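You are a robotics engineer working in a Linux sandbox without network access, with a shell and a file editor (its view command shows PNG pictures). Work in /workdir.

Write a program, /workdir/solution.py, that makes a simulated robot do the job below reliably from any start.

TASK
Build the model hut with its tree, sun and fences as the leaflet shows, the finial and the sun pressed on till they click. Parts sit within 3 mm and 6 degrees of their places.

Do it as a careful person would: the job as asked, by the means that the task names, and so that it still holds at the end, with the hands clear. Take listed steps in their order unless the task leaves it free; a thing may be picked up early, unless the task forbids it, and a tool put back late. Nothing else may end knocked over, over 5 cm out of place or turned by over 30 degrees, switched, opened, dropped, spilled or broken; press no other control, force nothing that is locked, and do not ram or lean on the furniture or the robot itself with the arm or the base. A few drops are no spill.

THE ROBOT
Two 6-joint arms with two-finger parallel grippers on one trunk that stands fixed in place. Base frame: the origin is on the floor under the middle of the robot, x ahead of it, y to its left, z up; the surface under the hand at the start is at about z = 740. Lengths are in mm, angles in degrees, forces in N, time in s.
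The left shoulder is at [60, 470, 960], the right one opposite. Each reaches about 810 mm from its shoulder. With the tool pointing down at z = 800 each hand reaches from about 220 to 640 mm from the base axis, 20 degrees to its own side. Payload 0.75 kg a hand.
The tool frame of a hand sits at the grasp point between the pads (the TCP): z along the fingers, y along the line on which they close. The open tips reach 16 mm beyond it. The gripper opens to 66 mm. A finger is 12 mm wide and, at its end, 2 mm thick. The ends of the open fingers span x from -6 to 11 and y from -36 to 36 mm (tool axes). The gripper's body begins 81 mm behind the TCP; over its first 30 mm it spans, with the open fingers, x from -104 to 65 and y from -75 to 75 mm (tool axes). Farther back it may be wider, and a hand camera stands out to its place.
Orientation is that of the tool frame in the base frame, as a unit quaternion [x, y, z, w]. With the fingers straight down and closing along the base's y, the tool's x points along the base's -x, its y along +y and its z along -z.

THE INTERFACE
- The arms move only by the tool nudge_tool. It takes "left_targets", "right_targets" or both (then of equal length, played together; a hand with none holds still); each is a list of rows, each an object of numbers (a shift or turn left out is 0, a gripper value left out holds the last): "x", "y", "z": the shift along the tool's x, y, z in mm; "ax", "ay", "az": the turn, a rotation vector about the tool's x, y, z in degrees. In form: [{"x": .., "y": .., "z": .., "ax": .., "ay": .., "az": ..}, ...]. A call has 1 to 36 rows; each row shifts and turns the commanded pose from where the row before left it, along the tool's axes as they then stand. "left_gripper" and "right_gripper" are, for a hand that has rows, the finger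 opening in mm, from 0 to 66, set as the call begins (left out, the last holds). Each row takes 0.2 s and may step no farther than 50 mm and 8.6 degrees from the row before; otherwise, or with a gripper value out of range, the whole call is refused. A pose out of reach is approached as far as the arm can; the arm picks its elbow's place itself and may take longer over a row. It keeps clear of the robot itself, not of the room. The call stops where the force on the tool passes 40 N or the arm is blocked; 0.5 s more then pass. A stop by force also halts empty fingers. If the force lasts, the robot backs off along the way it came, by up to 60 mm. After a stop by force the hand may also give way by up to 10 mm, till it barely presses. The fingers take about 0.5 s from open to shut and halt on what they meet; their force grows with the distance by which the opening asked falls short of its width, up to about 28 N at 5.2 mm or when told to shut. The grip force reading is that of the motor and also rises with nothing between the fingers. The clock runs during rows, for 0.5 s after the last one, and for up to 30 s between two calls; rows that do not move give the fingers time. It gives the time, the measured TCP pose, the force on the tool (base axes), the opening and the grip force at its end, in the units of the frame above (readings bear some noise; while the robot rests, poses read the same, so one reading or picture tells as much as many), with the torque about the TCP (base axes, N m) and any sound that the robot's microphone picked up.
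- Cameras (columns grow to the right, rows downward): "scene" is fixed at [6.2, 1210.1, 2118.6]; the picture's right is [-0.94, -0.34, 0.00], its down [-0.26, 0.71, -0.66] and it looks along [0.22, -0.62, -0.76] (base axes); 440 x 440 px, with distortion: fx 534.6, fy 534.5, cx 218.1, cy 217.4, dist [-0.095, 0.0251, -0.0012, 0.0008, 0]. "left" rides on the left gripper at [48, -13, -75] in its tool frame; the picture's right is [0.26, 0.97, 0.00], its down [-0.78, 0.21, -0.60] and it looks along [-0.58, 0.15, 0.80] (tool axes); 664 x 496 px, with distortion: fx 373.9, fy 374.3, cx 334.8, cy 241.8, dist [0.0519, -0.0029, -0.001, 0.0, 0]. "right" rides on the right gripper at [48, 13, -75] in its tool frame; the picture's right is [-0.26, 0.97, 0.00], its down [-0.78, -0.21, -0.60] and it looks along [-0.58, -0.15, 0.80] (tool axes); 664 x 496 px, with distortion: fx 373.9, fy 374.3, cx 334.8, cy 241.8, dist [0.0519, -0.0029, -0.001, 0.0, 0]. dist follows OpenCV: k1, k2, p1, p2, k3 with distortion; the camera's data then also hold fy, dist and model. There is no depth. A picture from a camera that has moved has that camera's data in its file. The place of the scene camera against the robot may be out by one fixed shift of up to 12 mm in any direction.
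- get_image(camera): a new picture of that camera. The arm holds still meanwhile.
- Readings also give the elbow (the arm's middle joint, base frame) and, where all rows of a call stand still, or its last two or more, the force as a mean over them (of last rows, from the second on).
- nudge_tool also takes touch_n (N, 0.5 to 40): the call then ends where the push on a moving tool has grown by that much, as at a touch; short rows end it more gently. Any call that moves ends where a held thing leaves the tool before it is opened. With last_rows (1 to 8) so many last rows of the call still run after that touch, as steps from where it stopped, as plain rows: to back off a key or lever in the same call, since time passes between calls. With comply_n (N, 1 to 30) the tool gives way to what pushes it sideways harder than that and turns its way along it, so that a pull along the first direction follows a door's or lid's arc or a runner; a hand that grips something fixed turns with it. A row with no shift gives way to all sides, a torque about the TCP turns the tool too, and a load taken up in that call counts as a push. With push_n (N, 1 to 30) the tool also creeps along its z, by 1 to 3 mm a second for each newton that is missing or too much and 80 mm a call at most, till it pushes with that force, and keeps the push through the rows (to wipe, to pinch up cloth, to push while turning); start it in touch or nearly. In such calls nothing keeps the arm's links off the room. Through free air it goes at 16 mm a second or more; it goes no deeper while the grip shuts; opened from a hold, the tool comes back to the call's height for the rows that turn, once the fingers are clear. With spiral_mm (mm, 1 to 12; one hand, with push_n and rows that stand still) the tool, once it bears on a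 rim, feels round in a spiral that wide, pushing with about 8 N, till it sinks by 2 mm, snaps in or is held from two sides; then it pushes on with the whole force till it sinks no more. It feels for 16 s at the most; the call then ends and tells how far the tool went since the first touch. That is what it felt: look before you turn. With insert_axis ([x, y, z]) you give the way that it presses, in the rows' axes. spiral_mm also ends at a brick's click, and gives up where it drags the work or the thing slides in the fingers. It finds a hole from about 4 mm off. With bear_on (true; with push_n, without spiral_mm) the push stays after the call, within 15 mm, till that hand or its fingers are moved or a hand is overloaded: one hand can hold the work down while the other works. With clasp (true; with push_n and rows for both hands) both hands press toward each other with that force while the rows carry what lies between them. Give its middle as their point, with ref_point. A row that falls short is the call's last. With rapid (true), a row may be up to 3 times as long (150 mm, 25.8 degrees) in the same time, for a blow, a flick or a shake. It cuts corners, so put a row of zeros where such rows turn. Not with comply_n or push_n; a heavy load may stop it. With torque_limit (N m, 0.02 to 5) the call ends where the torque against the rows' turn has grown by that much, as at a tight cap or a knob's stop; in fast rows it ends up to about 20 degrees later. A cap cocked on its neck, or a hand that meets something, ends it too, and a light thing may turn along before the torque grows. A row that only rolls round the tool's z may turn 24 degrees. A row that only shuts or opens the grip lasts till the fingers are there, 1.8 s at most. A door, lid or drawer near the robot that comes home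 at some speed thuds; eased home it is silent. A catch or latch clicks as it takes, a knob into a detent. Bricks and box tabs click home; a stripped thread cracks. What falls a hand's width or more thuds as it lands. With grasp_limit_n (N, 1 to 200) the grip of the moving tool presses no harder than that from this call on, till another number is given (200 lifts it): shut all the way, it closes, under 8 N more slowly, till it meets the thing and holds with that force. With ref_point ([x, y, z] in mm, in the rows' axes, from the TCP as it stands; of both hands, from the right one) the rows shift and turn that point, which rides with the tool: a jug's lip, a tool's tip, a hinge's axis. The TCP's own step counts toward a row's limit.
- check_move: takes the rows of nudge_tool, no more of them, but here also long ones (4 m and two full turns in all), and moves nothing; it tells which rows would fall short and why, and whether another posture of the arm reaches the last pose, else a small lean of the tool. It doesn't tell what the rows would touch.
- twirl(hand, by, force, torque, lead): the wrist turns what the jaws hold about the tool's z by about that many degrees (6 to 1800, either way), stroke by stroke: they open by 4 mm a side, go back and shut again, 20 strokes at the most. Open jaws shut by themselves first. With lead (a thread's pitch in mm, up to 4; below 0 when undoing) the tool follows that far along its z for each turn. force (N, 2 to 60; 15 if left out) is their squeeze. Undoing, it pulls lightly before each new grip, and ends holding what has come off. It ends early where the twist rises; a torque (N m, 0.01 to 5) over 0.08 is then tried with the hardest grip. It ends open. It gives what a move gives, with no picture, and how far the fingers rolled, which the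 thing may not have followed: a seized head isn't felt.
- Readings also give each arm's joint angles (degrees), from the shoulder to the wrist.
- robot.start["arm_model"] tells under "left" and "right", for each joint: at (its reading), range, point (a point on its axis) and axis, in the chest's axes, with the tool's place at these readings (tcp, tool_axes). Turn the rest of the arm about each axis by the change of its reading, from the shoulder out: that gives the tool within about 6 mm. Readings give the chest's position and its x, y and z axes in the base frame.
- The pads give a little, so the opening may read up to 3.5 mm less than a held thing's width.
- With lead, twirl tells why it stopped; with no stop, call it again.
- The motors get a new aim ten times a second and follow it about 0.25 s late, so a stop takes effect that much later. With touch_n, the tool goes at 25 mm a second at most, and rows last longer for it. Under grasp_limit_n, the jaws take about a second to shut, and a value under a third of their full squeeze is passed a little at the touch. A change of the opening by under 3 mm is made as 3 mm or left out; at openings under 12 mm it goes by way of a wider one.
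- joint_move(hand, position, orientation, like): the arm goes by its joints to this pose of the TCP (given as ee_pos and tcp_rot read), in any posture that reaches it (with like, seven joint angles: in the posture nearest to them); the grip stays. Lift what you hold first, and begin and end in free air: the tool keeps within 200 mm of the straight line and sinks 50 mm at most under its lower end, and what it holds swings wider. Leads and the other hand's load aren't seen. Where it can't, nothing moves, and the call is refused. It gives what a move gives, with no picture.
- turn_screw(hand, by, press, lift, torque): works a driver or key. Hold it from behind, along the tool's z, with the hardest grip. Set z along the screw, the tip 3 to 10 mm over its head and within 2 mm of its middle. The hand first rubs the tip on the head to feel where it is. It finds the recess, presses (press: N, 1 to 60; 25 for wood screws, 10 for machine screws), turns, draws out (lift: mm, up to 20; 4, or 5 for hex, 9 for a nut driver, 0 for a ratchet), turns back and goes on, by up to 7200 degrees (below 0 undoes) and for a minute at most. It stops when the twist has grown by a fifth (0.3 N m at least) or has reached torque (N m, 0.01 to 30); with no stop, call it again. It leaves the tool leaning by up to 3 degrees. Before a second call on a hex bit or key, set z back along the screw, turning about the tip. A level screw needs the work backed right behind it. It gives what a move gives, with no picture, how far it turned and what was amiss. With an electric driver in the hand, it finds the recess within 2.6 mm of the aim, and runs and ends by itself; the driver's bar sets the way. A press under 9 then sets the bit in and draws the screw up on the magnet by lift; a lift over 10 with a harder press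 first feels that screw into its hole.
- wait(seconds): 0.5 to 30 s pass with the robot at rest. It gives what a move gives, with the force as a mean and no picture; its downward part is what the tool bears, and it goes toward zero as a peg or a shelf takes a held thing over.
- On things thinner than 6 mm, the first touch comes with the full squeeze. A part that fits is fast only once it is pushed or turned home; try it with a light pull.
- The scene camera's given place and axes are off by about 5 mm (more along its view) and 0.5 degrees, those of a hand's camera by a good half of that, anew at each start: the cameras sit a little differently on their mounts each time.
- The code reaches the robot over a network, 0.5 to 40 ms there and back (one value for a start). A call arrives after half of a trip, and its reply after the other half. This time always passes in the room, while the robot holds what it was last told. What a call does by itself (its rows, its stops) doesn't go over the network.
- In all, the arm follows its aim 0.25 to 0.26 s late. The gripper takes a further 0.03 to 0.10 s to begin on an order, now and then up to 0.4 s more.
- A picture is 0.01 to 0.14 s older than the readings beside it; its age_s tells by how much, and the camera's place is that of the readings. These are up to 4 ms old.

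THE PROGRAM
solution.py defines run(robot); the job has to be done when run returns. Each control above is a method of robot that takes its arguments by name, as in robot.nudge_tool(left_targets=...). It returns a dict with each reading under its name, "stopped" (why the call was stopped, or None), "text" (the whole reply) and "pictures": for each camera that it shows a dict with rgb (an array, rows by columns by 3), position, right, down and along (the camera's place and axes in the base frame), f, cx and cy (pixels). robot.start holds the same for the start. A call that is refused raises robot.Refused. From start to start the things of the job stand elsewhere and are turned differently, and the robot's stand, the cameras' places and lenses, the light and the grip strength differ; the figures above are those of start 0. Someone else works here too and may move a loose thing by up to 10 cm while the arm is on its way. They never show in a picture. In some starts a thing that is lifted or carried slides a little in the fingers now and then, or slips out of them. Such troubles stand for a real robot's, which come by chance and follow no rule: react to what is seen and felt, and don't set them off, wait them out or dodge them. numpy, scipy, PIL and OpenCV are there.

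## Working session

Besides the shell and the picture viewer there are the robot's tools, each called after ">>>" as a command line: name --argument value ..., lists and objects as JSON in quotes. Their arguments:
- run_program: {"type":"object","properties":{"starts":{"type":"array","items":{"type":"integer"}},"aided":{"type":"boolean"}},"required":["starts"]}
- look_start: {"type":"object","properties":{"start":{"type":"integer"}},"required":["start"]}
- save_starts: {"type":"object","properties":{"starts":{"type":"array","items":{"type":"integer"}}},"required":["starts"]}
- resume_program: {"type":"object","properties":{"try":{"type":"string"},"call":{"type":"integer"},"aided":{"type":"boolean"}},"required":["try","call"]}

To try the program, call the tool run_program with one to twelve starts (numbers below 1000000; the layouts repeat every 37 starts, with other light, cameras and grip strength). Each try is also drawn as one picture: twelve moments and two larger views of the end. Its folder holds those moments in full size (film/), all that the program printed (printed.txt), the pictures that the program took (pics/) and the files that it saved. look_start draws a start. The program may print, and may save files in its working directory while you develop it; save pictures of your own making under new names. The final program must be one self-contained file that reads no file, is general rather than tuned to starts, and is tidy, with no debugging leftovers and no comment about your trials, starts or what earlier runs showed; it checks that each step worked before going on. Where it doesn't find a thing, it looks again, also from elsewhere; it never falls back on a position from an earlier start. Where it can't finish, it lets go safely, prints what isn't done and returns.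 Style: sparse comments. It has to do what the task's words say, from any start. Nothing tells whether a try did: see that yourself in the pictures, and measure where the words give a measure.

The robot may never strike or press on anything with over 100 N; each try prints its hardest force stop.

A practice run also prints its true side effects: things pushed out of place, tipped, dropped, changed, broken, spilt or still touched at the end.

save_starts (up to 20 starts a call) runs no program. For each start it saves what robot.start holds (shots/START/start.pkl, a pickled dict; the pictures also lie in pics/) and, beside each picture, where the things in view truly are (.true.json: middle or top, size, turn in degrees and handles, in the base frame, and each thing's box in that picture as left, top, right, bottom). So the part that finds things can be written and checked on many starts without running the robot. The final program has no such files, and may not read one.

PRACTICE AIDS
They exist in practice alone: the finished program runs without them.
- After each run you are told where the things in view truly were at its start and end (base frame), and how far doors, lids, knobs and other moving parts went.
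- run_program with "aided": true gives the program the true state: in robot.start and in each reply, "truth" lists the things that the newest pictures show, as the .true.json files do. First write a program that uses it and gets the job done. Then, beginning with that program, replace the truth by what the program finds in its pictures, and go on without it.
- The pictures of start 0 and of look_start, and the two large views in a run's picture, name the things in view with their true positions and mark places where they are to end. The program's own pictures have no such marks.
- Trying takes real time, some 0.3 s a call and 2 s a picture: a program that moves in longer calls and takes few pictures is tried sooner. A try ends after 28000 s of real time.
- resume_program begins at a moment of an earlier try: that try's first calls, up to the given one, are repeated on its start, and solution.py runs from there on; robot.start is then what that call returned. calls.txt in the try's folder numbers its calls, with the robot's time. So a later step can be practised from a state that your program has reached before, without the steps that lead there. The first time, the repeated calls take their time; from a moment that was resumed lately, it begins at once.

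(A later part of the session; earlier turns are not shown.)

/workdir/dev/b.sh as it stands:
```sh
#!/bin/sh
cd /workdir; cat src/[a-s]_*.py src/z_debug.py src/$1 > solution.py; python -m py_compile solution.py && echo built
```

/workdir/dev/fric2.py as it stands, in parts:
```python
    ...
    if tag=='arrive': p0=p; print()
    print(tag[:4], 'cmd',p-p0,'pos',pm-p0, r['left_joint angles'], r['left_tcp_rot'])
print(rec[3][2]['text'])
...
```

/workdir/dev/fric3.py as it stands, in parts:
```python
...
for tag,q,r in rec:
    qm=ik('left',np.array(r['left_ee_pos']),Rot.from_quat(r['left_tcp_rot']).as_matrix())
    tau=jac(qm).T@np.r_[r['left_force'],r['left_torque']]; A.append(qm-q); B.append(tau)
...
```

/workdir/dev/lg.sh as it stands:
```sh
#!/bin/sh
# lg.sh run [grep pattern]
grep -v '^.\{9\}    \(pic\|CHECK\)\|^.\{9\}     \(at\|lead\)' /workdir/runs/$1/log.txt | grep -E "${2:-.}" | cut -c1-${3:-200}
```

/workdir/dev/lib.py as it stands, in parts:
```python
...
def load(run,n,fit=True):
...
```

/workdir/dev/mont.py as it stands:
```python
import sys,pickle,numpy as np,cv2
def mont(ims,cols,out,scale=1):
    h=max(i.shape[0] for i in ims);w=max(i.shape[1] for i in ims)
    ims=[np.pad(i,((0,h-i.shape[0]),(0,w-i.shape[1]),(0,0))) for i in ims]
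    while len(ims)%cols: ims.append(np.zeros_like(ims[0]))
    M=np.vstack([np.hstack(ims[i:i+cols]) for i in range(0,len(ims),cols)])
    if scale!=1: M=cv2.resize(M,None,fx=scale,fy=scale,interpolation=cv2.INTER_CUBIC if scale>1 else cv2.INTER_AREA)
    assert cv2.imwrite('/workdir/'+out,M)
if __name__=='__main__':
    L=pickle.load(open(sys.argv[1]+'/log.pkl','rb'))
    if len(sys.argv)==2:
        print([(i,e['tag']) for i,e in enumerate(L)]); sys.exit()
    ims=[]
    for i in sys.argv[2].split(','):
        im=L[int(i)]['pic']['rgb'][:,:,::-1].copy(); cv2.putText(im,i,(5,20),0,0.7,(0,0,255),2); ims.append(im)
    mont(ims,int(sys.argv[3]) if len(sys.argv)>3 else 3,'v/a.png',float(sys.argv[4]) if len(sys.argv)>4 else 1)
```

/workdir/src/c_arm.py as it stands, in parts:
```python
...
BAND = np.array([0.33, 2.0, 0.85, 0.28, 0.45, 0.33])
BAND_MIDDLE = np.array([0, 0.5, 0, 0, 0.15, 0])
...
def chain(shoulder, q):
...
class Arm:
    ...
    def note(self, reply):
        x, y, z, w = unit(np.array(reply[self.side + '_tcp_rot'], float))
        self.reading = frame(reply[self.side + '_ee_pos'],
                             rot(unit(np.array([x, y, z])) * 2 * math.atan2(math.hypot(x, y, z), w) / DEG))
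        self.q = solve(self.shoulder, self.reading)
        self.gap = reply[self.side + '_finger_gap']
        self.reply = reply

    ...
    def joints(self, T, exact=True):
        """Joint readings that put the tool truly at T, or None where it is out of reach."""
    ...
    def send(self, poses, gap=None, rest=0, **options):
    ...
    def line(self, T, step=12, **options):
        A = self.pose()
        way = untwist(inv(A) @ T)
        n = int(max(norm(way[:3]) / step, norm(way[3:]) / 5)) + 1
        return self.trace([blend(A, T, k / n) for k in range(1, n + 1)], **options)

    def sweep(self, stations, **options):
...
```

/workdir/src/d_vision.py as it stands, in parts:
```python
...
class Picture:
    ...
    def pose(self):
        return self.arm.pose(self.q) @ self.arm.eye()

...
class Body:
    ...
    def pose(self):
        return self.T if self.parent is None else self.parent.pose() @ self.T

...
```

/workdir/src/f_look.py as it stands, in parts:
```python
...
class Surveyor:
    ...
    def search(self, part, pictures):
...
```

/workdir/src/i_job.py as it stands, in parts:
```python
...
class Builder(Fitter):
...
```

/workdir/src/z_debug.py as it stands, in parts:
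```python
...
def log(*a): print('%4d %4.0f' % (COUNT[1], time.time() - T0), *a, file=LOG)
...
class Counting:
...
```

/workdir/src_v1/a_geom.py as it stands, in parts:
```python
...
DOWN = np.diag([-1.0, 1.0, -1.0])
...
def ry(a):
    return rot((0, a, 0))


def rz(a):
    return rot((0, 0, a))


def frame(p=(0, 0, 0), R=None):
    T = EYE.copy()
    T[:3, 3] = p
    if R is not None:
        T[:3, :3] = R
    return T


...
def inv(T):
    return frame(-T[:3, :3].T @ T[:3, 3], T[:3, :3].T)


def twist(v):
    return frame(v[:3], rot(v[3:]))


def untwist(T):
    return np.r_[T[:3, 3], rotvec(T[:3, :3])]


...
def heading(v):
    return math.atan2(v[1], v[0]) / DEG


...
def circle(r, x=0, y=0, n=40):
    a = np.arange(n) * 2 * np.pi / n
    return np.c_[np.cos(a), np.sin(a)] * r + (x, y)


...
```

```bash
cd /workdir; for s in 3 4 6 13; do echo == $s; dev/lg.sh 023_start$s 'TROUBLE|REPLY|EXAMINE|SLIDE|slid|False|weak|LOCK|INSPECT|PUT' 250; done; grep -A14 'modulo' runs/023_start3/log.txt | tail -12 | cut -c1-200
```

```text
== 3
  30   67 EXAMINE small roof True [ 384. -384.  757.] [ 372.8 -374.7  756.1] yaw 0 tilt 18.5 pic 14
  37   86 EXAMINE small crown True [ 664. -164.  754.] [ 668.4 -169.4  739.1] yaw 0 tilt 0.0 pic 17
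  44  103 EXAMINE sun True [444. 504. 755.] [442.8 500.7 757.4] yaw -4 tilt 0.0 pic 20
  44  107 SLIDE [457.4  78.6 766. ] yaw -1 tilt 0.0 to [407.4  48.6 766. ] yaw -1 tilt 0.0
  68  131  slid [405.7  49.9 766. ] yaw 1 tilt 0.0
 301  443  ENTER ww False [1. 1.] [3.5 0. ] [-1.06 -2.02  4.02 -0.31  0.27 -0.16]
 314  460  ENTER ww False [ 1. -1.] [3.5 0. ] [-0.07 -0.56 70.58 -0.31  0.36 -0.33]
 447  641 REPLY None ['left hand out of reach, approached as far as the arm can: row 7 (row 7: the arm would meet the other arm; short by 4.0 mm and 3.0 degrees)', "left joints allow a turn about the tool's z of: [10.0, -210.0]"]
 447  641 TROUBLE the arm was stopped | checked < reaches < travel < lock pic 101
 448  642 REPLY stopped in row 3 (left hand): the force on the tool passed its limit at 40 N (the readings are from after the stop); the commanded pose is now the measured one ["right joints allow a turn about the tool's z of: [170.0, -180.0]", 'stop
 448  642 TROUBLE the arm was stopped | checked < reaches < park < survey pic 101
 492  708 REPLY stopped in row 3 (left hand): the held thing left the tool; the commanded pose is now the measured one ["left joints allow a turn about the tool's z of: [170.0, -170.0]", 'stops so far: 1, the hardest at 40 N', 'stopped in row 3 (left
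 495  712 LOCK True
 586  862  weak hold 0.44 pic 134
 620  926  ENTER lc False [0.71 0.71] [0 0] [ 0.71 -0.71 34.92 -0.34 -0.46  0.  ]
 653  993 TROUBLE integer modulo by zero | Traceback (most recent call last):
 653  993 PUT AWAY small crown
 713 1078  ENTER sc False [0.71 0.71] [0 0] [ 1.38 -0.26 11.41  0.27 -0.31 -0.  ]
 738 1112 EXAMINE sun True [443. 501. 773.] [442.1 500.6 757.6] yaw 0 tilt 0.0 pic 171
 785 1181 LOCK True
 859 1318  ENTER fen False [-1. -1.] [1.25 6.  ] [-0.58 -0.6  10.9  -0.81  0.07  0.02]
 896 1380 INSPECT pos:0.22 pos:0.17 pos:0.12 pos:0.20 pw:0.25 pw:0.20 dw:0.40 ww:0.22 lr:0.77 mr:0.26 sr:0.37 fin:0.53 pol:0.24 tru:0.17 lc:0.23 sc:0.23 sun:0.47 fen:0.27 fen:0.18
== 4
  28   61 EXAMINE small crown True [ 692. -392.  766.] [ 700.5 -396.4  740. ] yaw 0 tilt 0.1 pic 13
  28   65 SLIDE [517.8  47.5 766. ] yaw -89 tilt 0.0 to [407.8  27.5 766. ] yaw -89 tilt 0.0
  67   94 TROUBLE the fingers missed the sockets | slide_lawn < bring_lawn pic 18
  93  139 SLIDE [517.9  47.7 766. ] yaw -88 tilt 0.0 to [407.9  27.7 766. ] yaw -88 tilt 0.0
 144  182  slid [408.3  26.3 766. ] yaw -88 tilt 0.0
 191  251  ENTER pos False [ 1. -1.] [7 7] [-1.79  1.13 12.59  0.44  0.47  0.1 ]
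 202  263  ENTER pos False [1. 1.] [7 7] [-0.35  1.38 11.98  0.26  0.12 -0.06]
 266  340  ENTER pos False [ 1. -1.] [7 7] [-1.98 -3.19 11.55 -0.6   0.09  0.22]
 369  469  ENTER dw False [1. 1.] [3.5 0. ] [-0.02  2.47 67.01  0.24 -0.47  0.28]
 416  527  ENTER ww False [-1.  1.] [3.5 0. ] [ 1.12 -1.41 70.   -0.44 -0.3   0.52]
 520  658  ENTER sr False [0.71 0.71] [0 0] [-1.06  0.29 15.13  0.26  0.38 -0.  ]
 562  709  ENTER fin False [0.71 0.71] [0 0] [-2.29  1.74 13.25  0.5   0.69 -0.  ]
 575  723  ENTER fin False [0.71 0.71] [0 0] [-1.    1.77 14.34  0.44  0.54 -0.  ]
 596  757 REPLY None ['left hand out of reach, approached as far as the arm can: row 7 (row 7: the arm would meet the other arm; short by 3.0 mm and 2.0 degrees)', "left joints allow a turn about the tool's z of: [160.0, -180.0]"]
 596  757 TROUBLE the arm was stopped | checked < reaches < travel < lock pic 126
 643  834 LOCK True
 759 1064 EXAMINE sun True [496. 363. 773.] [494.4 362.5 757.4] yaw -1 tilt 0.0 pic 169
 805 1132 LOCK True
 857 1212  ENTER fen False [ 1. -1.] [ 2.5 12. ] [ 2.66  2.63 10.34  0.29 -0.84  0.06]
 892 1271 INSPECT pos:0.10 pos:0.32 pos:0.13 pos:0.12 pw:0.22 pw:0.17 dw:0.34 ww:0.46 lr:0.45 mr:0.61 sr:0.30 fin:0.49 pol:0.16 tru:0.16 lc:0.16 sc:0.12 sun:0.44 fen:0.17 fen:0.15
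== 6
  30   74 EXAMINE small roof True [ 368. -316.  781.] [ 351.1 -306.6  758.1] yaw 0 tilt 0.1 pic 14
  36   91 EXAMINE large crown True [ 536. -308.  775.] [ 536.3 -310.4  758.5] yaw -0 tilt 0.0 pic 17
  42  109 EXAMINE small crown True [ 628. -300.  766.] [ 622.1 -298.6  753. ] yaw -8 tilt 48.0 pic 20
  49  128 EXAMINE sun True [440. 612. 755.] [438.5 614.8 769.8] yaw 4 tilt 164.4 pic 23
  49  132 SLIDE [437.3 134.3 766. ] yaw 96 tilt 0.0 to [367.3 144.3 766. ] yaw 89 tilt 0.0
  72  164  slid [367.2 146.1 766. ] yaw 88 tilt 0.0
 232  422  ENTER pw False [-1.  1.] [3.5 0. ] [-0.89  3.21 69.29  0.68  0.35 -0.1 ]
 342  590  ENTER lr False [0.71 0.71] [0 0] [ 1.58 -0.65  5.42 -0.5  -0.36 -0.  ]
 449  746 REPLY None ['left hand out of reach, approached as far as the arm can: row 10 (row 10: the arm would meet the other arm; short by 9.0 mm and 6.0 degrees)', "left joints allow a turn about the tool's z of: [20.0, -200.0]"]
 449  746 TROUBLE the arm was stopped | checked < reaches < travel < lock pic 104
 450  747 REPLY None ['right hand out of reach, approached as far as the arm can: row 2 (row 2: the arm would meet the other arm; short by 5.0 mm and 1.0 degrees)', "right joints allow a turn about the tool's z of: [160.0, -10.0]"]
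 492  822 REPLY stopped in row 3 (left hand): the held thing left the tool; the commanded pose is now the measured one ["left joints allow a turn about the tool's z of: [170.0, -170.0]", 'stopped in row 3 (left hand): the held thing left the tool; th
 495  826 LOCK True
 667 1172  ENTER sc False [0.71 0.71] [0 0] [-1.7  -3.75 15.47 -0.98  0.42  0.  ]
 692 1213 EXAMINE sun True [439. 619. 755.] [438.6 615.3 770. ] yaw 4 tilt 165.3 pic 160
 716 1263 EXAMINE sun True [341. 426. 771.] [330.4 414.9 771. ] yaw -48 tilt 90.1 pic 167
 740 1307 EXAMINE sun True [424. 259. 781.] [423.7 259.2 766.5] yaw -134 tilt 0.0 pic 174
 785 1374 LOCK True
 795 1387  weak hold 0.48 pic 186
 856 1494 INSPECT pos:0.18 pos:0.11 pos:0.14 pos:0.20 pw:0.20 pw:0.27 dw:0.16 ww:0.51 lr:0.41 mr:0.51 sr:0.38 fin:0.44 pol:0.20 tru:0.22 lc:0.27 sc:0.19 sun:0.41 fen:0.18 fen:0.14
== 13
  30   73 EXAMINE small crown True [ 544. -496.  778.] [ 550.  -507.7  766.7] yaw -74 tilt 179.3 pic 14
  37   95 EXAMINE sun True [372. 532. 767.] [365.7 532.6 768.8] yaw -95 tilt 151.3 pic 17
  37   99 SLIDE [464.8  46.8 766. ] yaw -160 tilt 0.0 to [414.8  76.8 766. ] yaw -175 tilt 0.0
  60  129  slid [419.6  79.  766. ] yaw -172 tilt 0.0
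  85  164  ENTER pos False [ 1. -1.] [7 7] [0.17 1.12 5.73 0.54 0.05 0.12]
  98  178  ENTER pos False [1. 1.] [7 7] [-0.34  3.79 12.76  0.75  0.19  0.13]
 111  193  ENTER pos False [1. 1.] [7 7] [-0.57  0.94 11.52  0.26  0.12  0.49]
 152  247  ENTER pos False [ 1. -1.] [7 7] [-0.6  -1.5  11.87 -0.2   0.24 -0.27]
 195  304  ENTER pos False [-1. -1.] [7 7] [ 1.2   0.31  5.91  0.05 -0.18  0.17]
 208  318  ENTER pos False [ 1. -1.] [7 7] [ 1.4   1.04 12.02  0.09 -0.62  0.03]
 222  334  ENTER pos False [-1.  1.] [7 7] [ 0.89  0.02  6.75  0.11 -0.46  0.07]
 263  391  ENTER pos False [1. 1.] [7 7] [ 0.84 -0.27 10.81  0.01  0.01 -0.01]
 366  539  ENTER dw False [-1.  1.] [3.5 0. ] [-2.32  0.97 68.4   0.25  0.77  0.35]
 409  604  ENTER ww False [1. 1.] [3.5 0. ] [-0.65  0.15 71.01  0.18 -0.24  0.14]
 547  832 REPLY None ['left hand out of reach, approached as far as the arm can: row 15 (row 15: the arm would meet the other arm; short by 8.0 mm and 6.0 degrees)', "left joints allow a turn about the tool's z of: [0.0, -160.0]"]
 547  832 TROUBLE the arm was stopped | checked < reaches < travel < lock pic 114
 611  953 LOCK False
 636 1015  ENTER pol False [-0. -1.] [10 10] [ 6.51  8.25 14.95  0.29  0.23  0.  ]
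 649 1036  ENTER pol False [-0. -1.] [10 10] [ 7.4   9.8  14.33  0.55  0.27  0.  ]
 662 1059  ENTER pol False [-0. -1.] [10 10] [ 7.63 12.59 14.77  0.92  0.46  0.  ]
 675 1077  ENTER pol False [-0. -1.] [10 10] [ 6.    9.76 15.    0.48  0.48  0.  ]
 688 1097  ENTER pol False [-0. -1.] [10 10] [ 8.04  8.2  14.79  0.22  0.49  0.  ]
 701 1117  ENTER pol False [-0. -1.] [10 10] [ 7.95  8.65 14.82  0.18  0.15  0.  ]
 701 1117 TROUBLE out of reach | trace < line < mate < fill pic 151
 702 1120 PUT AWAY pole
 742 1190 REPLY None ["left joints allow a turn about the tool's z of: [110.0, -230.0]", 'heard: thud, thud']
 747 1194 TROUBLE the grip missed the pole | close_on < take < fill pic 166
 778 1246 EXAMINE pole False [292.  62. 843.] [293.5  62.1 767.2] yaw -90 tilt 0.8 pic 180
 784 1258 EXAMINE pole False [292.  62. 843.] [293.5  62.1 767.2] yaw -90 tilt 0.8 pic 183
 784 1258 TROUBLE the pole is not to be seen | fill pic 183
 813 1307 EXAMINE pole False [260. -88. 770.] [293.5  62.1 767.2] yaw -90 tilt 0.8 pic 197
 820 1321 EXAMINE pole False [292.  62. 843.] [293.5  62.1 767.2] yaw -90 tilt 0.8 pic 200
 826 1333 EXAMINE pole False [292.  62. 843.] [293.5  62.1 767.2] yaw -90 tilt 0.8 pic 203
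 826 1333 TROUBLE the pole is not to be seen | fill pic 203
 856 1381 EXAMINE pole False [292.  62. 843.] [293.5  62.1 767.2] yaw -90 tilt 0.8 pic 217
 862 1393 EXAMINE pole False [292.  62. 843.] [293.5  62.1 767.2] yaw -90 tilt 0.8 pic 220
 862 1393 TROUBLE the pole is not to be seen | fill pic 220
 653  993 PUT AWAY small crown
 654  994    pic 147 r tra:100 sc:95
 656 1010    pic 148 r tra:100 sc:89
 663 1016    pic 149 r tra:55 sc:93
 663 1016  set down
 663 1016 SURVEY 4 pic 150
 676 1031    pic 150 l law:97
 676 1031    pic 151 l law:94
 676 1031    pic 152 l law:98
 676 1031    pic 151 l tra:100
 676 1031    pic 152 l tra:100
 676 1031    pic 153 l tra:100
```

```bash
cd /workdir; cat > dev/sv.py <<'E'
from lib import *
def servo(run):
    out=[]; f=open(f'/workdir/runs/{run}/servo.pkl','rb')
    while True:
        try: out.append(pickle.load(f))
        except EOFError: return out
E
cat > dev/q.py <<'E'
from sv import *
for run in ('023_start3','023_start4','023_start6','023_start13'):
    S=servo(run)
    for side in ('left','right'):
        R=[r for r in S if r['arm']==side and r['lead'] is None and r['done'] and r['rest']]
        small=[r for r in R if np.abs(r['path'][-1]-r['q0']).max()<4]
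        d=np.array([r['q']-r['aim'] for r in small]); s=np.array([r['side'] for r in small]); e=np.array([r['q']-r['path'][-1] for r in small])
        up=np.array([d[s[:,j]==1,j].mean() for j in range(6)]); dn=np.array([d[s[:,j]==-1,j].mean() for j in range(6)])
        print(run,side,len(small),'band',dn-up,'mid',(dn+up)/2,'err rms',np.sqrt((e**2).mean(0)),'err*side',(e*s).mean(0))
E
python dev/q.py
```

```text
023_start3 left 181 band [0.52 2.31 0.65 0.87 0.37 0.57] mid [-0.15  0.68 -0.28  0.01  0.18 -0.02] err rms [0.15 0.19 0.38 0.25 0.26 0.27] err*side [-0.   -0.04  0.16 -0.06  0.06  0.01]
023_start3 right 92 band [0.51 2.18 0.77 1.03 0.22 0.54] mid [ 0.16  0.88 -0.7   0.31 -0.12  0.04] err rms [0.1  0.22 0.43 0.36 0.35 0.38] err*side [-0.01 -0.07  0.15 -0.03  0.15  0.02]
023_start4 left 198 band [0.23 2.39 0.82 0.48 0.21 0.39] mid [-0.21  0.96 -0.18 -0.25  0.05  0.04] err rms [0.09 0.19 0.32 0.21 0.33 0.22] err*side [ 0.01 -0.04  0.07  0.02  0.12  0.06]
023_start4 right 91 band [0.3  2.15 0.93 0.71 0.48 0.44] mid [ 0.01  0.66  0.4   0.1  -0.34  0.04] err rms [0.09 0.16 0.32 0.26 0.32 0.24] err*side [ 0.02 -0.03  0.04 -0.03  0.06  0.01]
023_start6 left 177 band [0.38 2.14 0.9  0.75 0.42 0.44] mid [ 0.02  0.5  -0.18 -0.2   0.23  0.17] err rms [0.13 0.18 0.24 0.25 0.25 0.3 ] err*side [ 0.01  0.01  0.05 -0.01  0.09  0.05]
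023_start6 right 76 band [0.54 3.57 1.81 1.66 0.76 0.64] mid [ 0.08  0.23  0.5   0.86 -0.18 -0.3 ] err rms [0.12 0.3  0.67 0.53 0.32 0.25] err*side [-0.01 -0.11 -0.12 -0.21  0.04 -0.01]
023_start13 left 215 band [2.08 2.22 0.9  0.51 0.43 0.35] mid [-0.85  0.99 -0.17 -0.39  0.07  0.2 ] err rms [0.59 0.23 0.33 0.22 0.3  0.26] err*side [-0.28 -0.07  0.03  0.04  0.08  0.04]
023_start13 right 46 band [0.44 2.74 0.76 0.91 0.27 0.32] mid [ 0.13  1.07 -0.79 -0.04  0.51  0.05] err rms [0.1  0.2  0.33 0.19 0.3  0.21] err*side [ 0.03 -0.06  0.15 -0.04  0.12  0.02]
```

```bash
cd /workdir; awk '$1>=622 && $1<=650' runs/023_start13/log.txt | grep -v 'pic [0-9]* [lr] *$' | cut -c1-180 | head -40; grep 'TAKE pole' runs/023_start13/log.txt;  awk '$1>=585 && $1<=612' runs/023_start13/log.txt | grep -v 'pic [0-9]* [lr]' | cut -c1-180 | head -40
```

```text
 623  977    pic 139 l law:99 tra:100 pol:88
 623  977  held 10.9 [ 1.77 -0.86 -3.87 -4.39  0.44  1.57]
 627  992    pic 140 r law:99 tra:100 pol:92 pos:47
 627  992    pic 141 l tra:97 pol:87
 627  992  sight 0.90 hold [-54.17   6.94 -84.58] rel [ 7.84 11.94 39.75  9.64 -0.05 -0.2 ] seat [0. 0. 0.] pic 141
 628  995     at [10.87 10.14 18.96  9.68 -0.17 -0.2 ] err [10.87  8.43  0.92] F [3.3, -1.3, 2.5]
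 629  995     at [11.1  10.03 15.97  9.83 -0.17 -0.21] err [11.1   8.32 -2.07] F [-3.6, 1.4, 2.4]
 630  997     at [11.54 11.12 15.91  9.99 -0.12 -0.21] err [11.54  9.41  0.86] F [-12.1, 8.0, 2.1]
 631  999     at [10.09 12.15 16.05 10.04 -0.19 -0.22] err [10.09 10.45  1.01] F [-14.3, 9.4, 0.8]
 632 1000     at [ 8.68 11.31 16.08 10.4   0.02 -0.22] err [8.68 9.6  1.04] F [12.1, -8.4, -0.8]
 633 1002     at [ 8.87  9.13 15.28  9.92 -0.12 -0.22] err [8.87 7.42 0.24] F [15.0, -9.9, 0.0]
 634 1004     at [ 9.06  9.04 15.38  9.99 -0.2  -0.22] err [9.06 7.33 0.34] F [12.6, -8.3, 0.8]
 635 1013     at [ 6.37  8.87 14.98  0.59  0.54  0.  ] err [ 6.37 10.07  8.98] F [-15.4, 11.7, 4.7]
 636 1015     at [ 6.51  8.25 14.95  0.29  0.23  0.  ] err [6.51 8.25 4.97] F [0.8, 0.1, 6.4]
 636 1015  ENTER pol False [-0. -1.] [10 10] [ 6.51  8.25 14.95  0.29  0.23  0.  ]
 640 1019    pic 142 r law:95 tra:100 pol:96 pos:60
 640 1020    pic 143 l law:55 tra:48 pol:23
 640 1020    pic 142 r law:97 tra:100 pol:97 pos:79
 640 1021    pic 143 l law:58 tra:49 pol:81
 640 1021  sight 0.89 hold [-52.     2.76 -86.57] rel [15.01 11.74 27.54 12.3  -2.58 -0.54] seat [0. 0. 0.] pic 143
 641 1023     at [ 9.79  9.56 22.37 10.25 -0.29 -0.24] err [9.79 7.85 4.33] F [-2.1, 1.8, 2.1]
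 642 1023     at [ 8.85 11.42 21.37  9.96  0.33 -0.18] err [8.85 9.71 3.33] F [-12.9, 8.4, 0.0]
 643 1024     at [10.2  13.8  18.25 10.48 -0.11 -0.23] err [10.2  12.09  3.21] F [3.6, -3.4, 2.1]
 644 1025     at [11.46 11.05 14.83 10.18 -0.37 -0.25] err [11.46  9.34 -0.21] F [13.9, -10.2, 0.6]
 645 1027     at [11.33  9.89 14.84  9.79 -0.17 -0.21] err [11.33  8.18 -0.2 ] F [-8.0, 4.4, -0.9]
 646 1028     at [10.99 10.15 15.36  9.94 -0.1  -0.2 ] err [10.99  8.44  0.32] F [-5.7, 3.1, 1.4]
 647 1029     at [ 8.99 10.07 15.61  9.99 -0.27 -0.23] err [8.99 8.36 0.57] F [-9.0, 6.2, 1.7]
 648 1034     at [ 7.67  9.77 14.34  0.67  0.55  0.  ] err [ 7.67 10.97  8.34] F [-15.5, 12.9, 3.6]
 649 1036     at [ 7.4   9.8  14.33  0.55  0.27  0.  ] err [7.4  9.8  4.99] F [8.5, -7.7, 9.1]
 649 1036  ENTER pol False [-0. -1.] [10 10] [ 7.4   9.8  14.33  0.55  0.27  0.  ]
 611  954 TAKE pole left cost 3.1 lean 30 [ 0.  0. 95.] 12 28 28 from [519.7 358.4 746. ] yaw -5 tilt 0.0 to [555.  26. 754.] pic 138
 735 1178 TAKE pole left cost 3.0 lean 30 [ 0.  0. 95.] 12 28 28 from [293.7  61.9 766.4] yaw -75 tilt 0.3 to [555.  23. 754.] pic 166
 585  905 GAUGE finial 0.93 [-0.48 -1.11  1.21 -0.05 -0.3  -0.  ] misfit 0.84 pic 129
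 589  913 GAUGE finial 0.99 [-0.56 -1.18  1.25  0.07 -0.39 -0.  ] misfit 0.85 pic 131
 589  913  PRESS left lean 5 28
 594  921     lead [ 0.    0.72  0.47 -0.    0.09  0.  ] err [-9.93 -5.16 -3.6 ] F [10.15, -13.47, 8.66] [9.3, -13.9, 8.8] 4.6
 598  928 GAUGE finial 0.99 [-0.78 -1.37  1.2   0.17 -0.46 -0.  ] misfit 0.83 pic 133
 602  936 GAUGE finial 1.00 [-0.85 -1.29  1.35  0.19 -0.45 -0.  ] misfit 0.88 pic 135
 602  936  PRESS left lean 5 32
 607  946     lead [ 0.    0.72  0.47 -0.01  0.11 -0.  ] err [-7.26 -6.25 -2.07] F [9.17, -11.47, 8.5] [8.2, -10.6, 7.8] 4.6
 611  953 GAUGE finial 0.99 [-0.9  -1.21  1.48  0.27 -0.48 -0.  ] misfit 0.93 pic 137
 611  953 LOCK False
 611  953    CHECKPOINT seat12 call 611
 611  954 TAKE pole left cost 3.1 lean 30 [ 0.  0. 95.] 12 28 28 from [519.7 358.4 746. ] yaw -5 tilt 0.0 to [555.  26. 754.] pic 138
```

```bash
cd /workdir; cat > dev/q.py <<'E'
from sv import *
import matplotlib; matplotlib.use('Agg'); import matplotlib.pyplot as plt
fig,ax=plt.subplots(4,4,figsize=(16,11))
for i,(run,side) in enumerate((('023_start13','left'),('023_start4','left'),('023_start6','right'),('023_start3','left'))):
    S=servo(run)
    R=[r for r in S if r['arm']==side and r['lead'] is None and r['done'] and r['rest']]
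    d=np.array([r['q']-r['aim'] for r in R]); s=np.array([r['side'] for r in R]); q=np.array([r['q'] for r in R]); c=np.array([r['call'] for r in R])
    for k,(j,x) in enumerate(((0,c),(0,q[:,0]),(1,q[:,1]),(2,q[:,2]))):
        ax[i,k].scatter(x,d[:,j],c=s[:,j],cmap='coolwarm',s=9); ax[i,k].set_title(f'{run} {side} j{j+1} vs '+('call' if k==0 else 'q'))
plt.tight_layout(); plt.savefig('v/a.png',dpi=85)
E
python dev/q.py
```

```text
Traceback (most recent call last):
  File "/workdir/dev/q.py", line 2, in <module>
    import matplotlib; matplotlib.use('Agg'); import matplotlib.pyplot as plt
    ^^^^^^^^^^^^^^^^^
ModuleNotFoundError: No module named 'matplotlib'
```

```bash
cd /workdir; cat >> dev/sv.py <<'E'
def plot(x,y,c,title,w=400,h=250):
    im=np.full((h,w,3),255,np.uint8); x0,x1,y0,y1=x.min(),x.max()+1e-9,y.min(),y.max()+1e-9
    for a,b,k in zip(x,y,c): cv2.circle(im,(int(30+(a-x0)/(x1-x0)*(w-40)),int(h-20-(b-y0)/(y1-y0)*(h-40))),2,(int(127-127*k),0,int(127+127*k)),-1)
    for t,p in ((title,(60,12)),('%.1f'%y1,(0,24)),('%.1f'%y0,(0,h-20)),('%.0f'%x0,(30,h-4)),('%.0f'%x1,(w-40,h-4))): cv2.putText(im,t,p,0,.42,(0,0,0),1)
    if y0<0<y1: cv2.line(im,(30,int(h-20+y0/(y1-y0)*(h-40))),(w,int(h-20+y0/(y1-y0)*(h-40))),(200,200,200))
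    return im
E
cat > dev/q.py <<'E'
from sv import *
ims=[]
for i,(run,side) in enumerate((('023_start13','left'),('023_start4','left'),('023_start6','right'),('023_start3','left'))):
    S=servo(run)
    R=[r for r in S if r['arm']==side and r['lead'] is None and r['done'] and r['rest']]
    d=np.array([r['q']-r['aim'] for r in R]); s=np.array([r['side'] for r in R]); q=np.array([r['q'] for r in R]); c=np.array([r['call'] for r in R])
    for k,(j,x) in enumerate(((0,c),(0,q[:,0]),(1,q[:,1]),(2,q[:,2]))):
        ims.append(plot(x,d[:,j],s[:,j],f'{run} {side} j{j+1} vs '+('call' if k==0 else 'q'),380))
mont(ims,4,'v/a.png')
E
python dev/q.py
```

```text
(no output)
```

View /workdir/v/a.png

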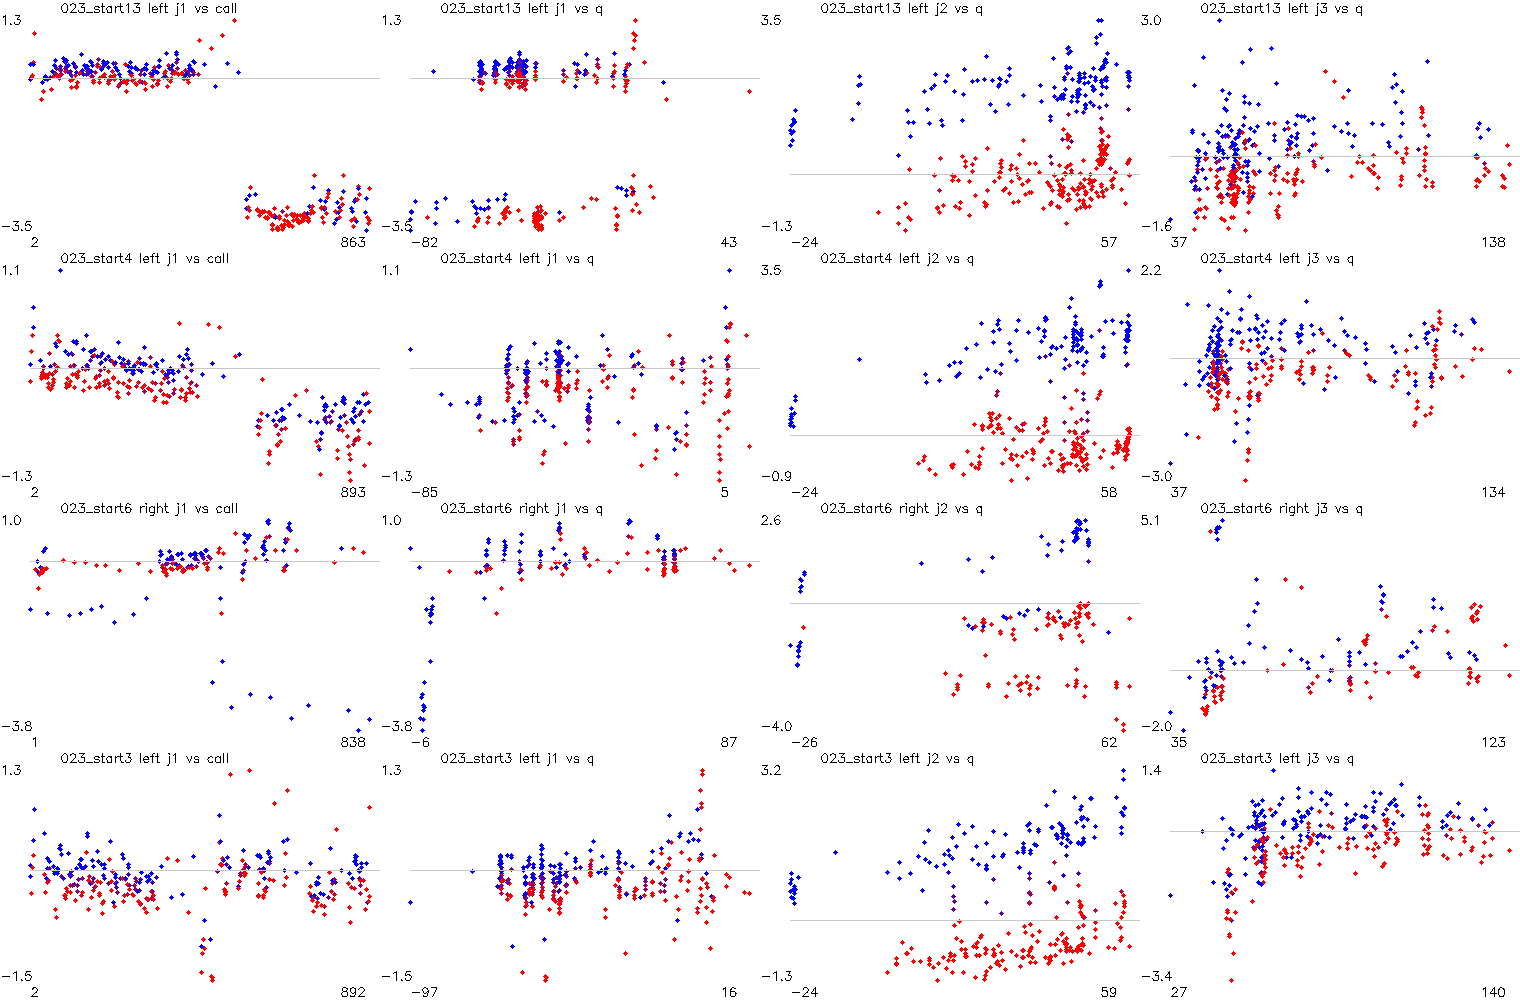

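```bash
cd /workdir; cat > dev/q.py <<'E'
from sv import *
for run,side,call in (('023_start13','left',547),('023_start4','left',596),('023_start6','left',449),('023_start6','right',450),('023_start3','left',447)):
    S=servo(run); sh=np.array([60.,470 if side=='left' else -470,960]); FK=lambda q: chain(sh,q)[6]
    R=[r for r in S if r['arm']==side]
    e=[r for r in R if r['call']==call][0]
    def W(rs):
        ws=[untwist(FK(r['q'])@inv(FK(r['aim']+BAND_MIDDLE-r['side']*BAND/2))) for r in rs if r['lead'] is None and r['done'] and r['rest']]
        return twist(np.median(ws,0))
    P=FK(e['q']); loc=lambda T: untwist(inv(P)@T@P)
    before=W([r for r in R if call-150<r['call']<call]); after=W([r for r in R if call<r['call']<call+(44 if run[-1] in '6' and side=='left' else 150)])
    last=FK(e['path'][-1]-e['m']+e['side']*BAND/2)
    print(run,side,len(e['path']),'before',loc(before),'after',loc(after),'\n   hypA',loc(before@last@inv(P)))
E
python dev/q.py; grep 'REPLY' runs/023_start3/log.txt | cut -c1-700
```

```text
023_start13 left 19 before [-1.    1.36  1.91  0.04  0.17  0.04] after [  5.33 -25.44  16.43   0.35   1.36   2.45] 
   hypA [-20.34 -35.34 -20.44 -19.86  -8.09  16.45]
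023_start4 left 10 before [-0.34 -2.41 -0.53 -0.12 -0.17  0.03] after [-3.92 -6.73  3.88  0.4  -0.32  0.48] 
   hypA [-29.75 -20.83 -22.18 -16.53  -3.48  -4.47]
023_start6 left 14 before [-3.34 -1.21 -2.3  -0.45 -0.14  0.11] after [-6.42 -9.82  5.59  0.45 -0.1  -0.27] 
   hypA [-43.36  13.59 -23.89 -24.72   9.42 -11.29]
023_start6 right 4 before [-0.51  0.13  1.63  0.08  0.03 -0.06] after [-11.98   0.25 -21.74  -0.45  -2.43   1.22] 
   hypA [-14.54  -0.48 -23.7   -0.08  -1.32   1.31]
023_start3 left 13 before [ 0.03  1.41  2.89 -0.47  0.43  0.11] after [ 2.14 -3.01 -1.24  0.08 -0.51  0.22] 
   hypA [-37.81 -16.54  15.77 -30.76  18.96  -4.78]
 447  641 REPLY None ['left hand out of reach, approached as far as the arm can: row 7 (row 7: the arm would meet the other arm; short by 4.0 mm and 3.0 degrees)', "left joints allow a turn about the tool's z of: [10.0, -210.0]"]
 448  642 REPLY stopped in row 3 (left hand): the force on the tool passed its limit at 40 N (the readings are from after the stop); the commanded pose is now the measured one ["right joints allow a turn about the tool's z of: [170.0, -180.0]", 'stops so far: 1, the hardest at 40 N', 'stopped in row 3 (left hand): the force on the tool passed its limit at 40 N (the readings are from after the stop); the commanded pose is now the measured one']
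 492  708 REPLY stopped in row 3 (left hand): the held thing left the tool; the commanded pose is now the measured one ["left joints allow a turn about the tool's z of: [170.0, -170.0]", 'stops so far: 1, the hardest at 40 N', 'stopped in row 3 (left hand): the held thing left the tool; the commanded pose is now the measured one']
```

```bash
cd /workdir; cat > dev/q.py <<'E'
from sv import *
P=[]
for run,end in (('023_start13',540),('023_start4',590),('023_start6',445),('023_start3',445)):
    S=servo(run)
    for side in ('left','right'):
        R=[r for r in S if r['arm']==side and r['call']<end]
        for a,b in zip(R,R[1:]):
            if all(r['lead'] is None and r['done'] and r['rest'] for r in (a,b)) and np.abs(b['path'][-1]-b['q0']).max()<4 and len(b['path'])==1: P.append((a,b))
print(len(P))
ims=[]
for j in range(6):
    da=np.array([b['aim'][j]-a['aim'][j] for a,b in P]); dq=np.array([b['q'][j]-a['q'][j] for a,b in P]); s0=np.array([a['side'][j] for a,b in P]); 
    k=np.abs(s0)==1; lim=3.2 if j in(1,2) else 1.5; k&=np.abs(da)<lim
    ims.append(plot((da*s0)[k],(dq*s0)[k],s0[k],f'j{j+1} dq vs daim lim {lim}',500,450))
mont(ims,3,'v/a.png')
E
python dev/q.py
```

```text
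546
```

View /workdir/v/a.png

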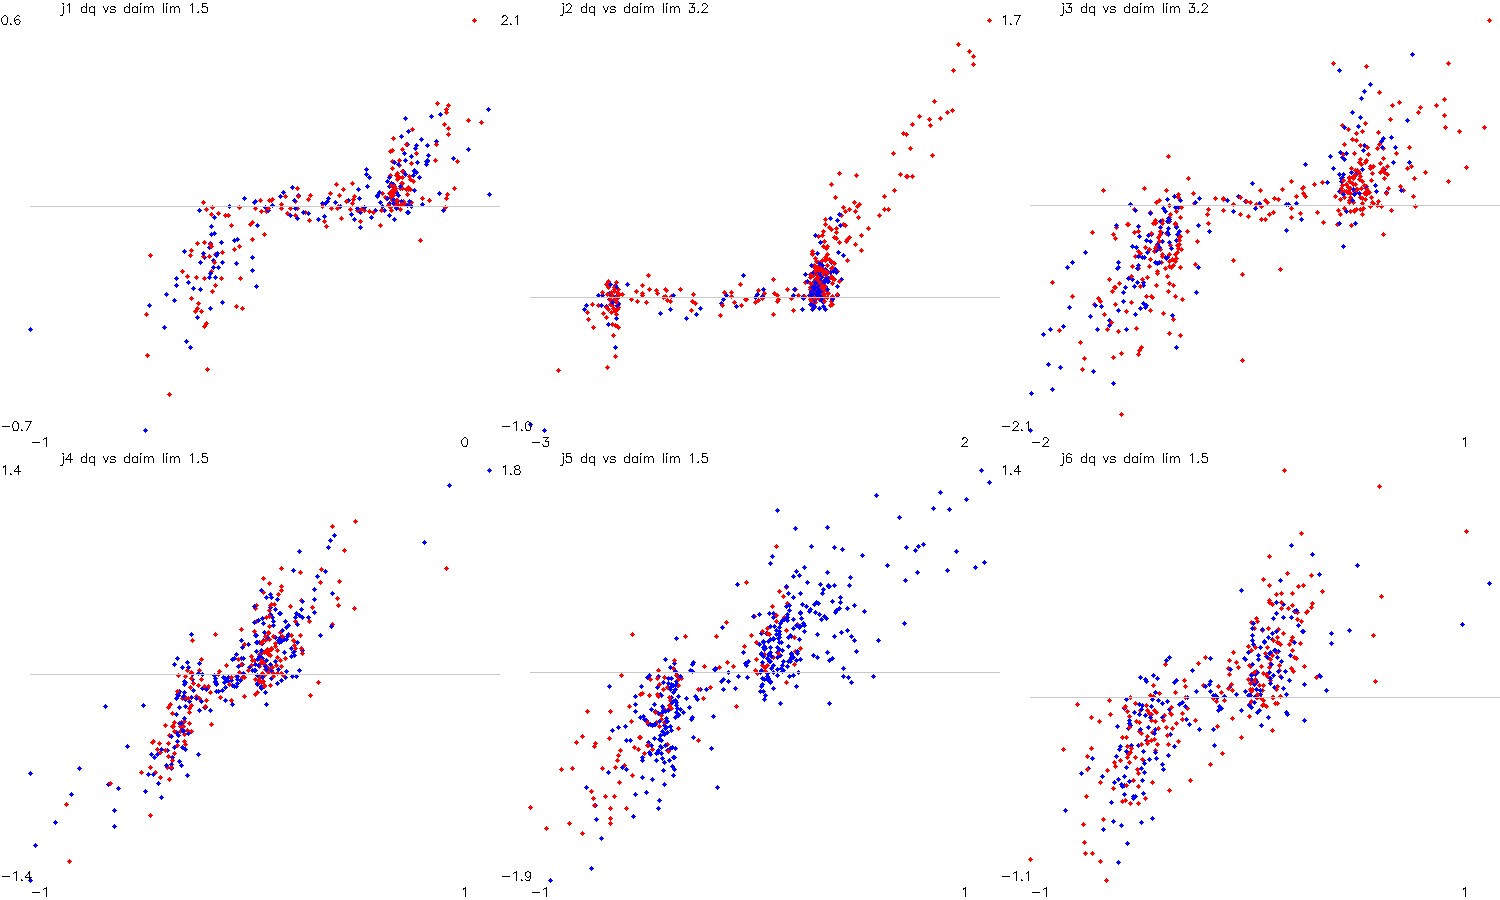

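```bash
cd /workdir; python - <<'E'
import re
for run in ('023_start13','023_start4','023_start3','023_start6'):
    L=open(f'/workdir/runs/{run}/log.txt').read().split('\n'); buf=[]
    for l in L:
        if '     at ' in l: buf.append(l)
        elif 'ENTER' in l:
            if ' pos ' in l:
                v=[np for np in buf]; P=[[float(x) for x in re.search(r'at \[(.*?)\]',b).group(1).split()] for b in buf]; E=[[float(x) for x in re.search(r'err \[(.*?)\]',b).group(1).split()] for b in buf]
                k=max(i for i,p in enumerate(P) if abs(p[3])>4)
                print(run[4:],l[10:].split('[7')[0][11:],'ready err',E[k],'n',k+1,'| then',[[round(x,1) for x in p[:3]] for p in P[k+1:k+3]])
            buf=[]
E
```

```text
start13 False [ 1. -1.]  ready err [1.28, 0.12, -1.6] n 7 | then [[0.9, -0.1, 12.7], [0.3, 1.1, 10.1]]
start13 False [1. 1.]  ready err [0.41, -1.17, -1.74] n 7 | then [[-0.4, 5.0, 12.8], [-0.3, 3.8, 12.8]]
start13 False [1. 1.]  ready err [-0.89, -0.44, 0.48] n 7 | then [[-1.4, 3.8, 12.7], [-0.6, 0.9, 11.5]]
start13 True [ 1. -1.]  ready err [-0.43, -1.19, -0.91] n 7 | then [[0.2, 0.9, 8.7], [0.1, 0.9, 3.2]]
start13 False [ 1. -1.]  ready err [0.37, -0.02, -0.87] n 7 | then [[-0.6, -1.1, 11.6], [-0.6, -1.5, 11.9]]
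start13 True [1. 1.]  ready err [-1.73, -1.13, 0.7] n 7 | then [[0.8, 0.2, 9.5], [1.2, -0.1, 5.9]]
start13 False [-1. -1.]  ready err [0.8, 0.25, -0.06] n 7 | then [[1.0, -0.1, 9.3], [1.1, 0.2, 6.9]]
start13 False [ 1. -1.]  ready err [0.77, 0.74, -1.56] n 7 | then [[2.4, 1.2, 12.4], [1.4, 1.0, 12.0]]
start13 False [-1.  1.]  ready err [-0.18, -2.06, -1.44] n 7 | then [[1.5, 0.3, 10.1], [0.9, 0.2, 7.6]]
start13 True [-1. -1.]  ready err [-0.03, -0.09, 0.83] n 5 | then [[0.8, 0.2, 11.7], [1.0, 0.1, 8.6]]
start13 False [1. 1.]  ready err [-0.71, 0.59, 0.31] n 7 | then [[1.3, -0.7, 11.2], [0.8, -0.3, 10.8]]
start13 True [ 1. -1.]  ready err [0.1, -0.2, 0.2] n 4 | then [[-0.1, 0.5, 1.9], [0.5, 0.2, 0.3]]
start4 True [ 1. -1.]  ready err [0.17, 0.27, -0.64] n 4 | then [[-1.2, -0.0, 5.3], [-0.8, 1.0, 0.1]]
start4 False [ 1. -1.]  ready err [1.44, -0.06, -1.28] n 7 | then [[-0.4, -1.0, 11.4], [-1.8, 1.1, 12.6]]
start4 False [1. 1.]  ready err [-0.59, 0.1, 0.09] n 5 | then [[0.4, 3.4, 12.0], [-0.3, 1.4, 12.0]]
start4 True [-1. -1.]  ready err [0.13, 0.28, 0.31] n 4 | then [[-0.1, -0.7, 3.6], [-0.2, -0.3, 0.3]]
start4 True [1. 1.]  ready err [1.22, 0.07, 0.6] n 7 | then [[0.6, 0.7, 8.3], [0.0, 0.1, 5.3]]
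start4 False [ 1. -1.]  ready err [-0.67, -0.22, 0.21] n 7 | then [[-1.3, -3.6, 12.1], [-2.0, -3.2, 11.6]]
start4 True [1. 1.]  ready err [0.04, 0.04, -0.27] n 5 | then [[0.4, 0.1, 7.6], [0.3, -0.0, 2.4]]
start3 True [-1.  1.]  ready err [0.1, 0.47, -0.25] n 4 | then [[0.6, -0.7, 6.8], [0.5, -1.2, 1.1]]
start3 True [-1. -1.]  ready err [1.12, 0.39, 1.13] n 7 | then [[1.3, 0.2, 11.2], [1.1, 0.6, 7.2]]
start3 True [ 1. -1.]  ready err [-0.21, 0.07, -0.11] n 7 | then [[-0.0, 0.2, 7.8], [0.6, 0.6, 3.2]]
start3 True [1. 1.]  ready err [0.07, 0.05, 1.52] n 7 | then [[-1.0, 0.9, 3.4], [-1.0, 1.1, 0.7]]
start6 True [ 1. -1.]  ready err [-0.37, 0.52, -0.76] n 7 | then [[0.4, -1.1, 6.0], [0.3, -0.3, 1.0]]
start6 True [1. 1.]  ready err [0.32, 0.07, 0.0] n 7 | then [[0.5, 0.4, 5.3], [0.2, 0.4, 0.5]]
start6 True [ 1. -1.]  ready err [0.93, -0.98, -0.69] n 7 | then [[-0.1, -1.1, 6.7], [-0.6, -1.0, 1.1]]
start6 True [ 1. -1.]  ready err [-0.14, -0.36, -0.24] n 4 | then [[-0.3, 0.3, 6.8], [-1.0, -0.2, 2.5]]
```

```bash
cd /workdir; cat > dev/q.py <<'E'
from sv import *
P=[];D=[]
for run,end in (('023_start13',540),('023_start4',590),('023_start6',445),('023_start3',445)):
    S=servo(run)
    for side in ('left','right'):
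        sh=np.array([60.,470 if side=='left' else -470,960]); FK=lambda q: chain(sh,q)[6]
        R=[r for r in S if r['arm']==side and r['call']<end]
        for a,b in zip(R,R[1:]):
            if 1<b['call']-a['call']<4 and a['rest']: D.append((FK(b['q0'])-FK(a['q']))[:3,3])
            if all(r['lead'] is None and r['done'] and r['rest'] for r in (a,b)) and np.abs(b['path'][-1]-b['q0']).max()<4 and len(b['path'])==1: P.append((a,b,FK))
D=np.array(D); print('between',len(D),np.percentile(np.abs(D),[50,90],axis=0))
def cyl(r,FK,q):
    d=(FK(q)-FK(r['path'][-1]))[:3,3]; return rz(r['q'][0]).T@d
same=[(a,b,F) for a,b,F in P if np.abs(a['path'][-1]-b['path'][-1]).max()<0.01]
ea=np.array([cyl(a,F,a['q']) for a,b,F in same]); eb=np.array([cyl(b,F,b['q']) for a,b,F in same])
print(len(same),'rms radial,tang,z',ea.std(0),eb.std(0),'mean',eb.mean(0),'corr',[round(np.corrcoef(ea[:,k],eb[:,k])[0,1],2) for k in range(3)])
# regress dq on clipped daim
for j in range(6):
    X=[];y=[]
    for a,b,F in P:
        X.append([1,b['side'][j],a['side'][j],(a['q']-a['path'][-1])[j],(b['path'][-1]-a['path'][-1])[j]]); y.append((b['q']-b['path'][-1])[j])
    X=np.array(X);y=np.array(y); c=np.linalg.lstsq(X,y,rcond=None)[0]; print(j+1,c,y.std().round(3),(y-X@c).std().round(3))
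for lo,hi in ((0,42),(42,50),(50,70),(70,170)):
    k=np.array([lo<b['q'][2]<=hi for a,b,F in same]); print(lo,hi,k.sum(),eb[k].std(0))
E
python dev/q.py
```

```text
between 336 [[0.3  0.36 0.19]
 [1.21 1.21 0.53]]
427 rms radial,tang,z [1.15 0.97 2.2 ] [0.92 0.68 1.85] mean [-0.14  0.03 -0.39] corr [np.float64(-0.14), np.float64(-0.02), np.float64(0.09)]
1 [ 0.    0.04  0.    0.16 -0.62] 0.089 0.084
2 [ 0.02 -0.03  0.06  0.25 -0.05] 0.161 0.138
3 [-0.02  0.12 -0.01 -0.01 -0.05] 0.33 0.311
4 [-0.01  0.1  -0.02  0.27 -0.24] 0.191 0.179
5 [ 0.05  0.11  0.02 -0.15 -0.01] 0.315 0.284
6 [ 0.02  0.08  0.02  0.1  -0.36] 0.226 0.217
0 42 2 [0.87 0.49 3.1 ]
42 50 81 [0.97 0.64 2.69]
50 70 198 [0.89 0.74 1.87]
70 170 146 [0.93 0.6  1.06]
```

```bash
cd /workdir; cat > src/t_micro.py <<'E'
def run(robot):
    c=Counting(robot); h=Builder(c); a=h.arms[0]; rng=np.random.default_rng(0)
    def err(T): return (a.pose()-T)[:3,3]
    for pos in ((480,120,880),(400,300,880)):
        T=frame(pos, rz(heading(np.array(pos)-a.shoulder))@ry(-20)@DOWN)
        a.sweep([a.joints(T)],rest=1); log('arrive',err(T))
        for k in range(3): a.send([],rest=1); log('  rest',err(T))
        for rest in (1,4):
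            for trial in range(3):
                G=frame(rng.normal(0,3,3)+(0,0,-6*(trial-1)))@T
                for k in range(4):
                    a.line(G,rest=rest); e=err(G)
                    if rest==1: a.send([],rest=1); e2=err(G)
                    else: a.note(c.wait(seconds=0.5)); e2=err(G)
                    log('rest',rest,k,e,e2-e)
        r=a.reply
        t=r['t']
        try:
            r=c.joint_move(hand='left',position=r['left_ee_pos'],orientation=r['left_tcp_rot'],like=r['left_joint angles']); old=a.reading; a.note(r); log('JM',r['t']-t,untwist(inv(old)@a.reading),untwist(inv(old)@a.command),r['text'][:200].replace('\n','|'))
            a.command=old; a.band_side=np.zeros(6)
            for k in range(3): a.line(G,rest=1); log('after',err(G),a.band_middle)
        except robot.Refused as e: log('refused',e)
E
dev/b.sh t_micro.py
```

```text
built
```

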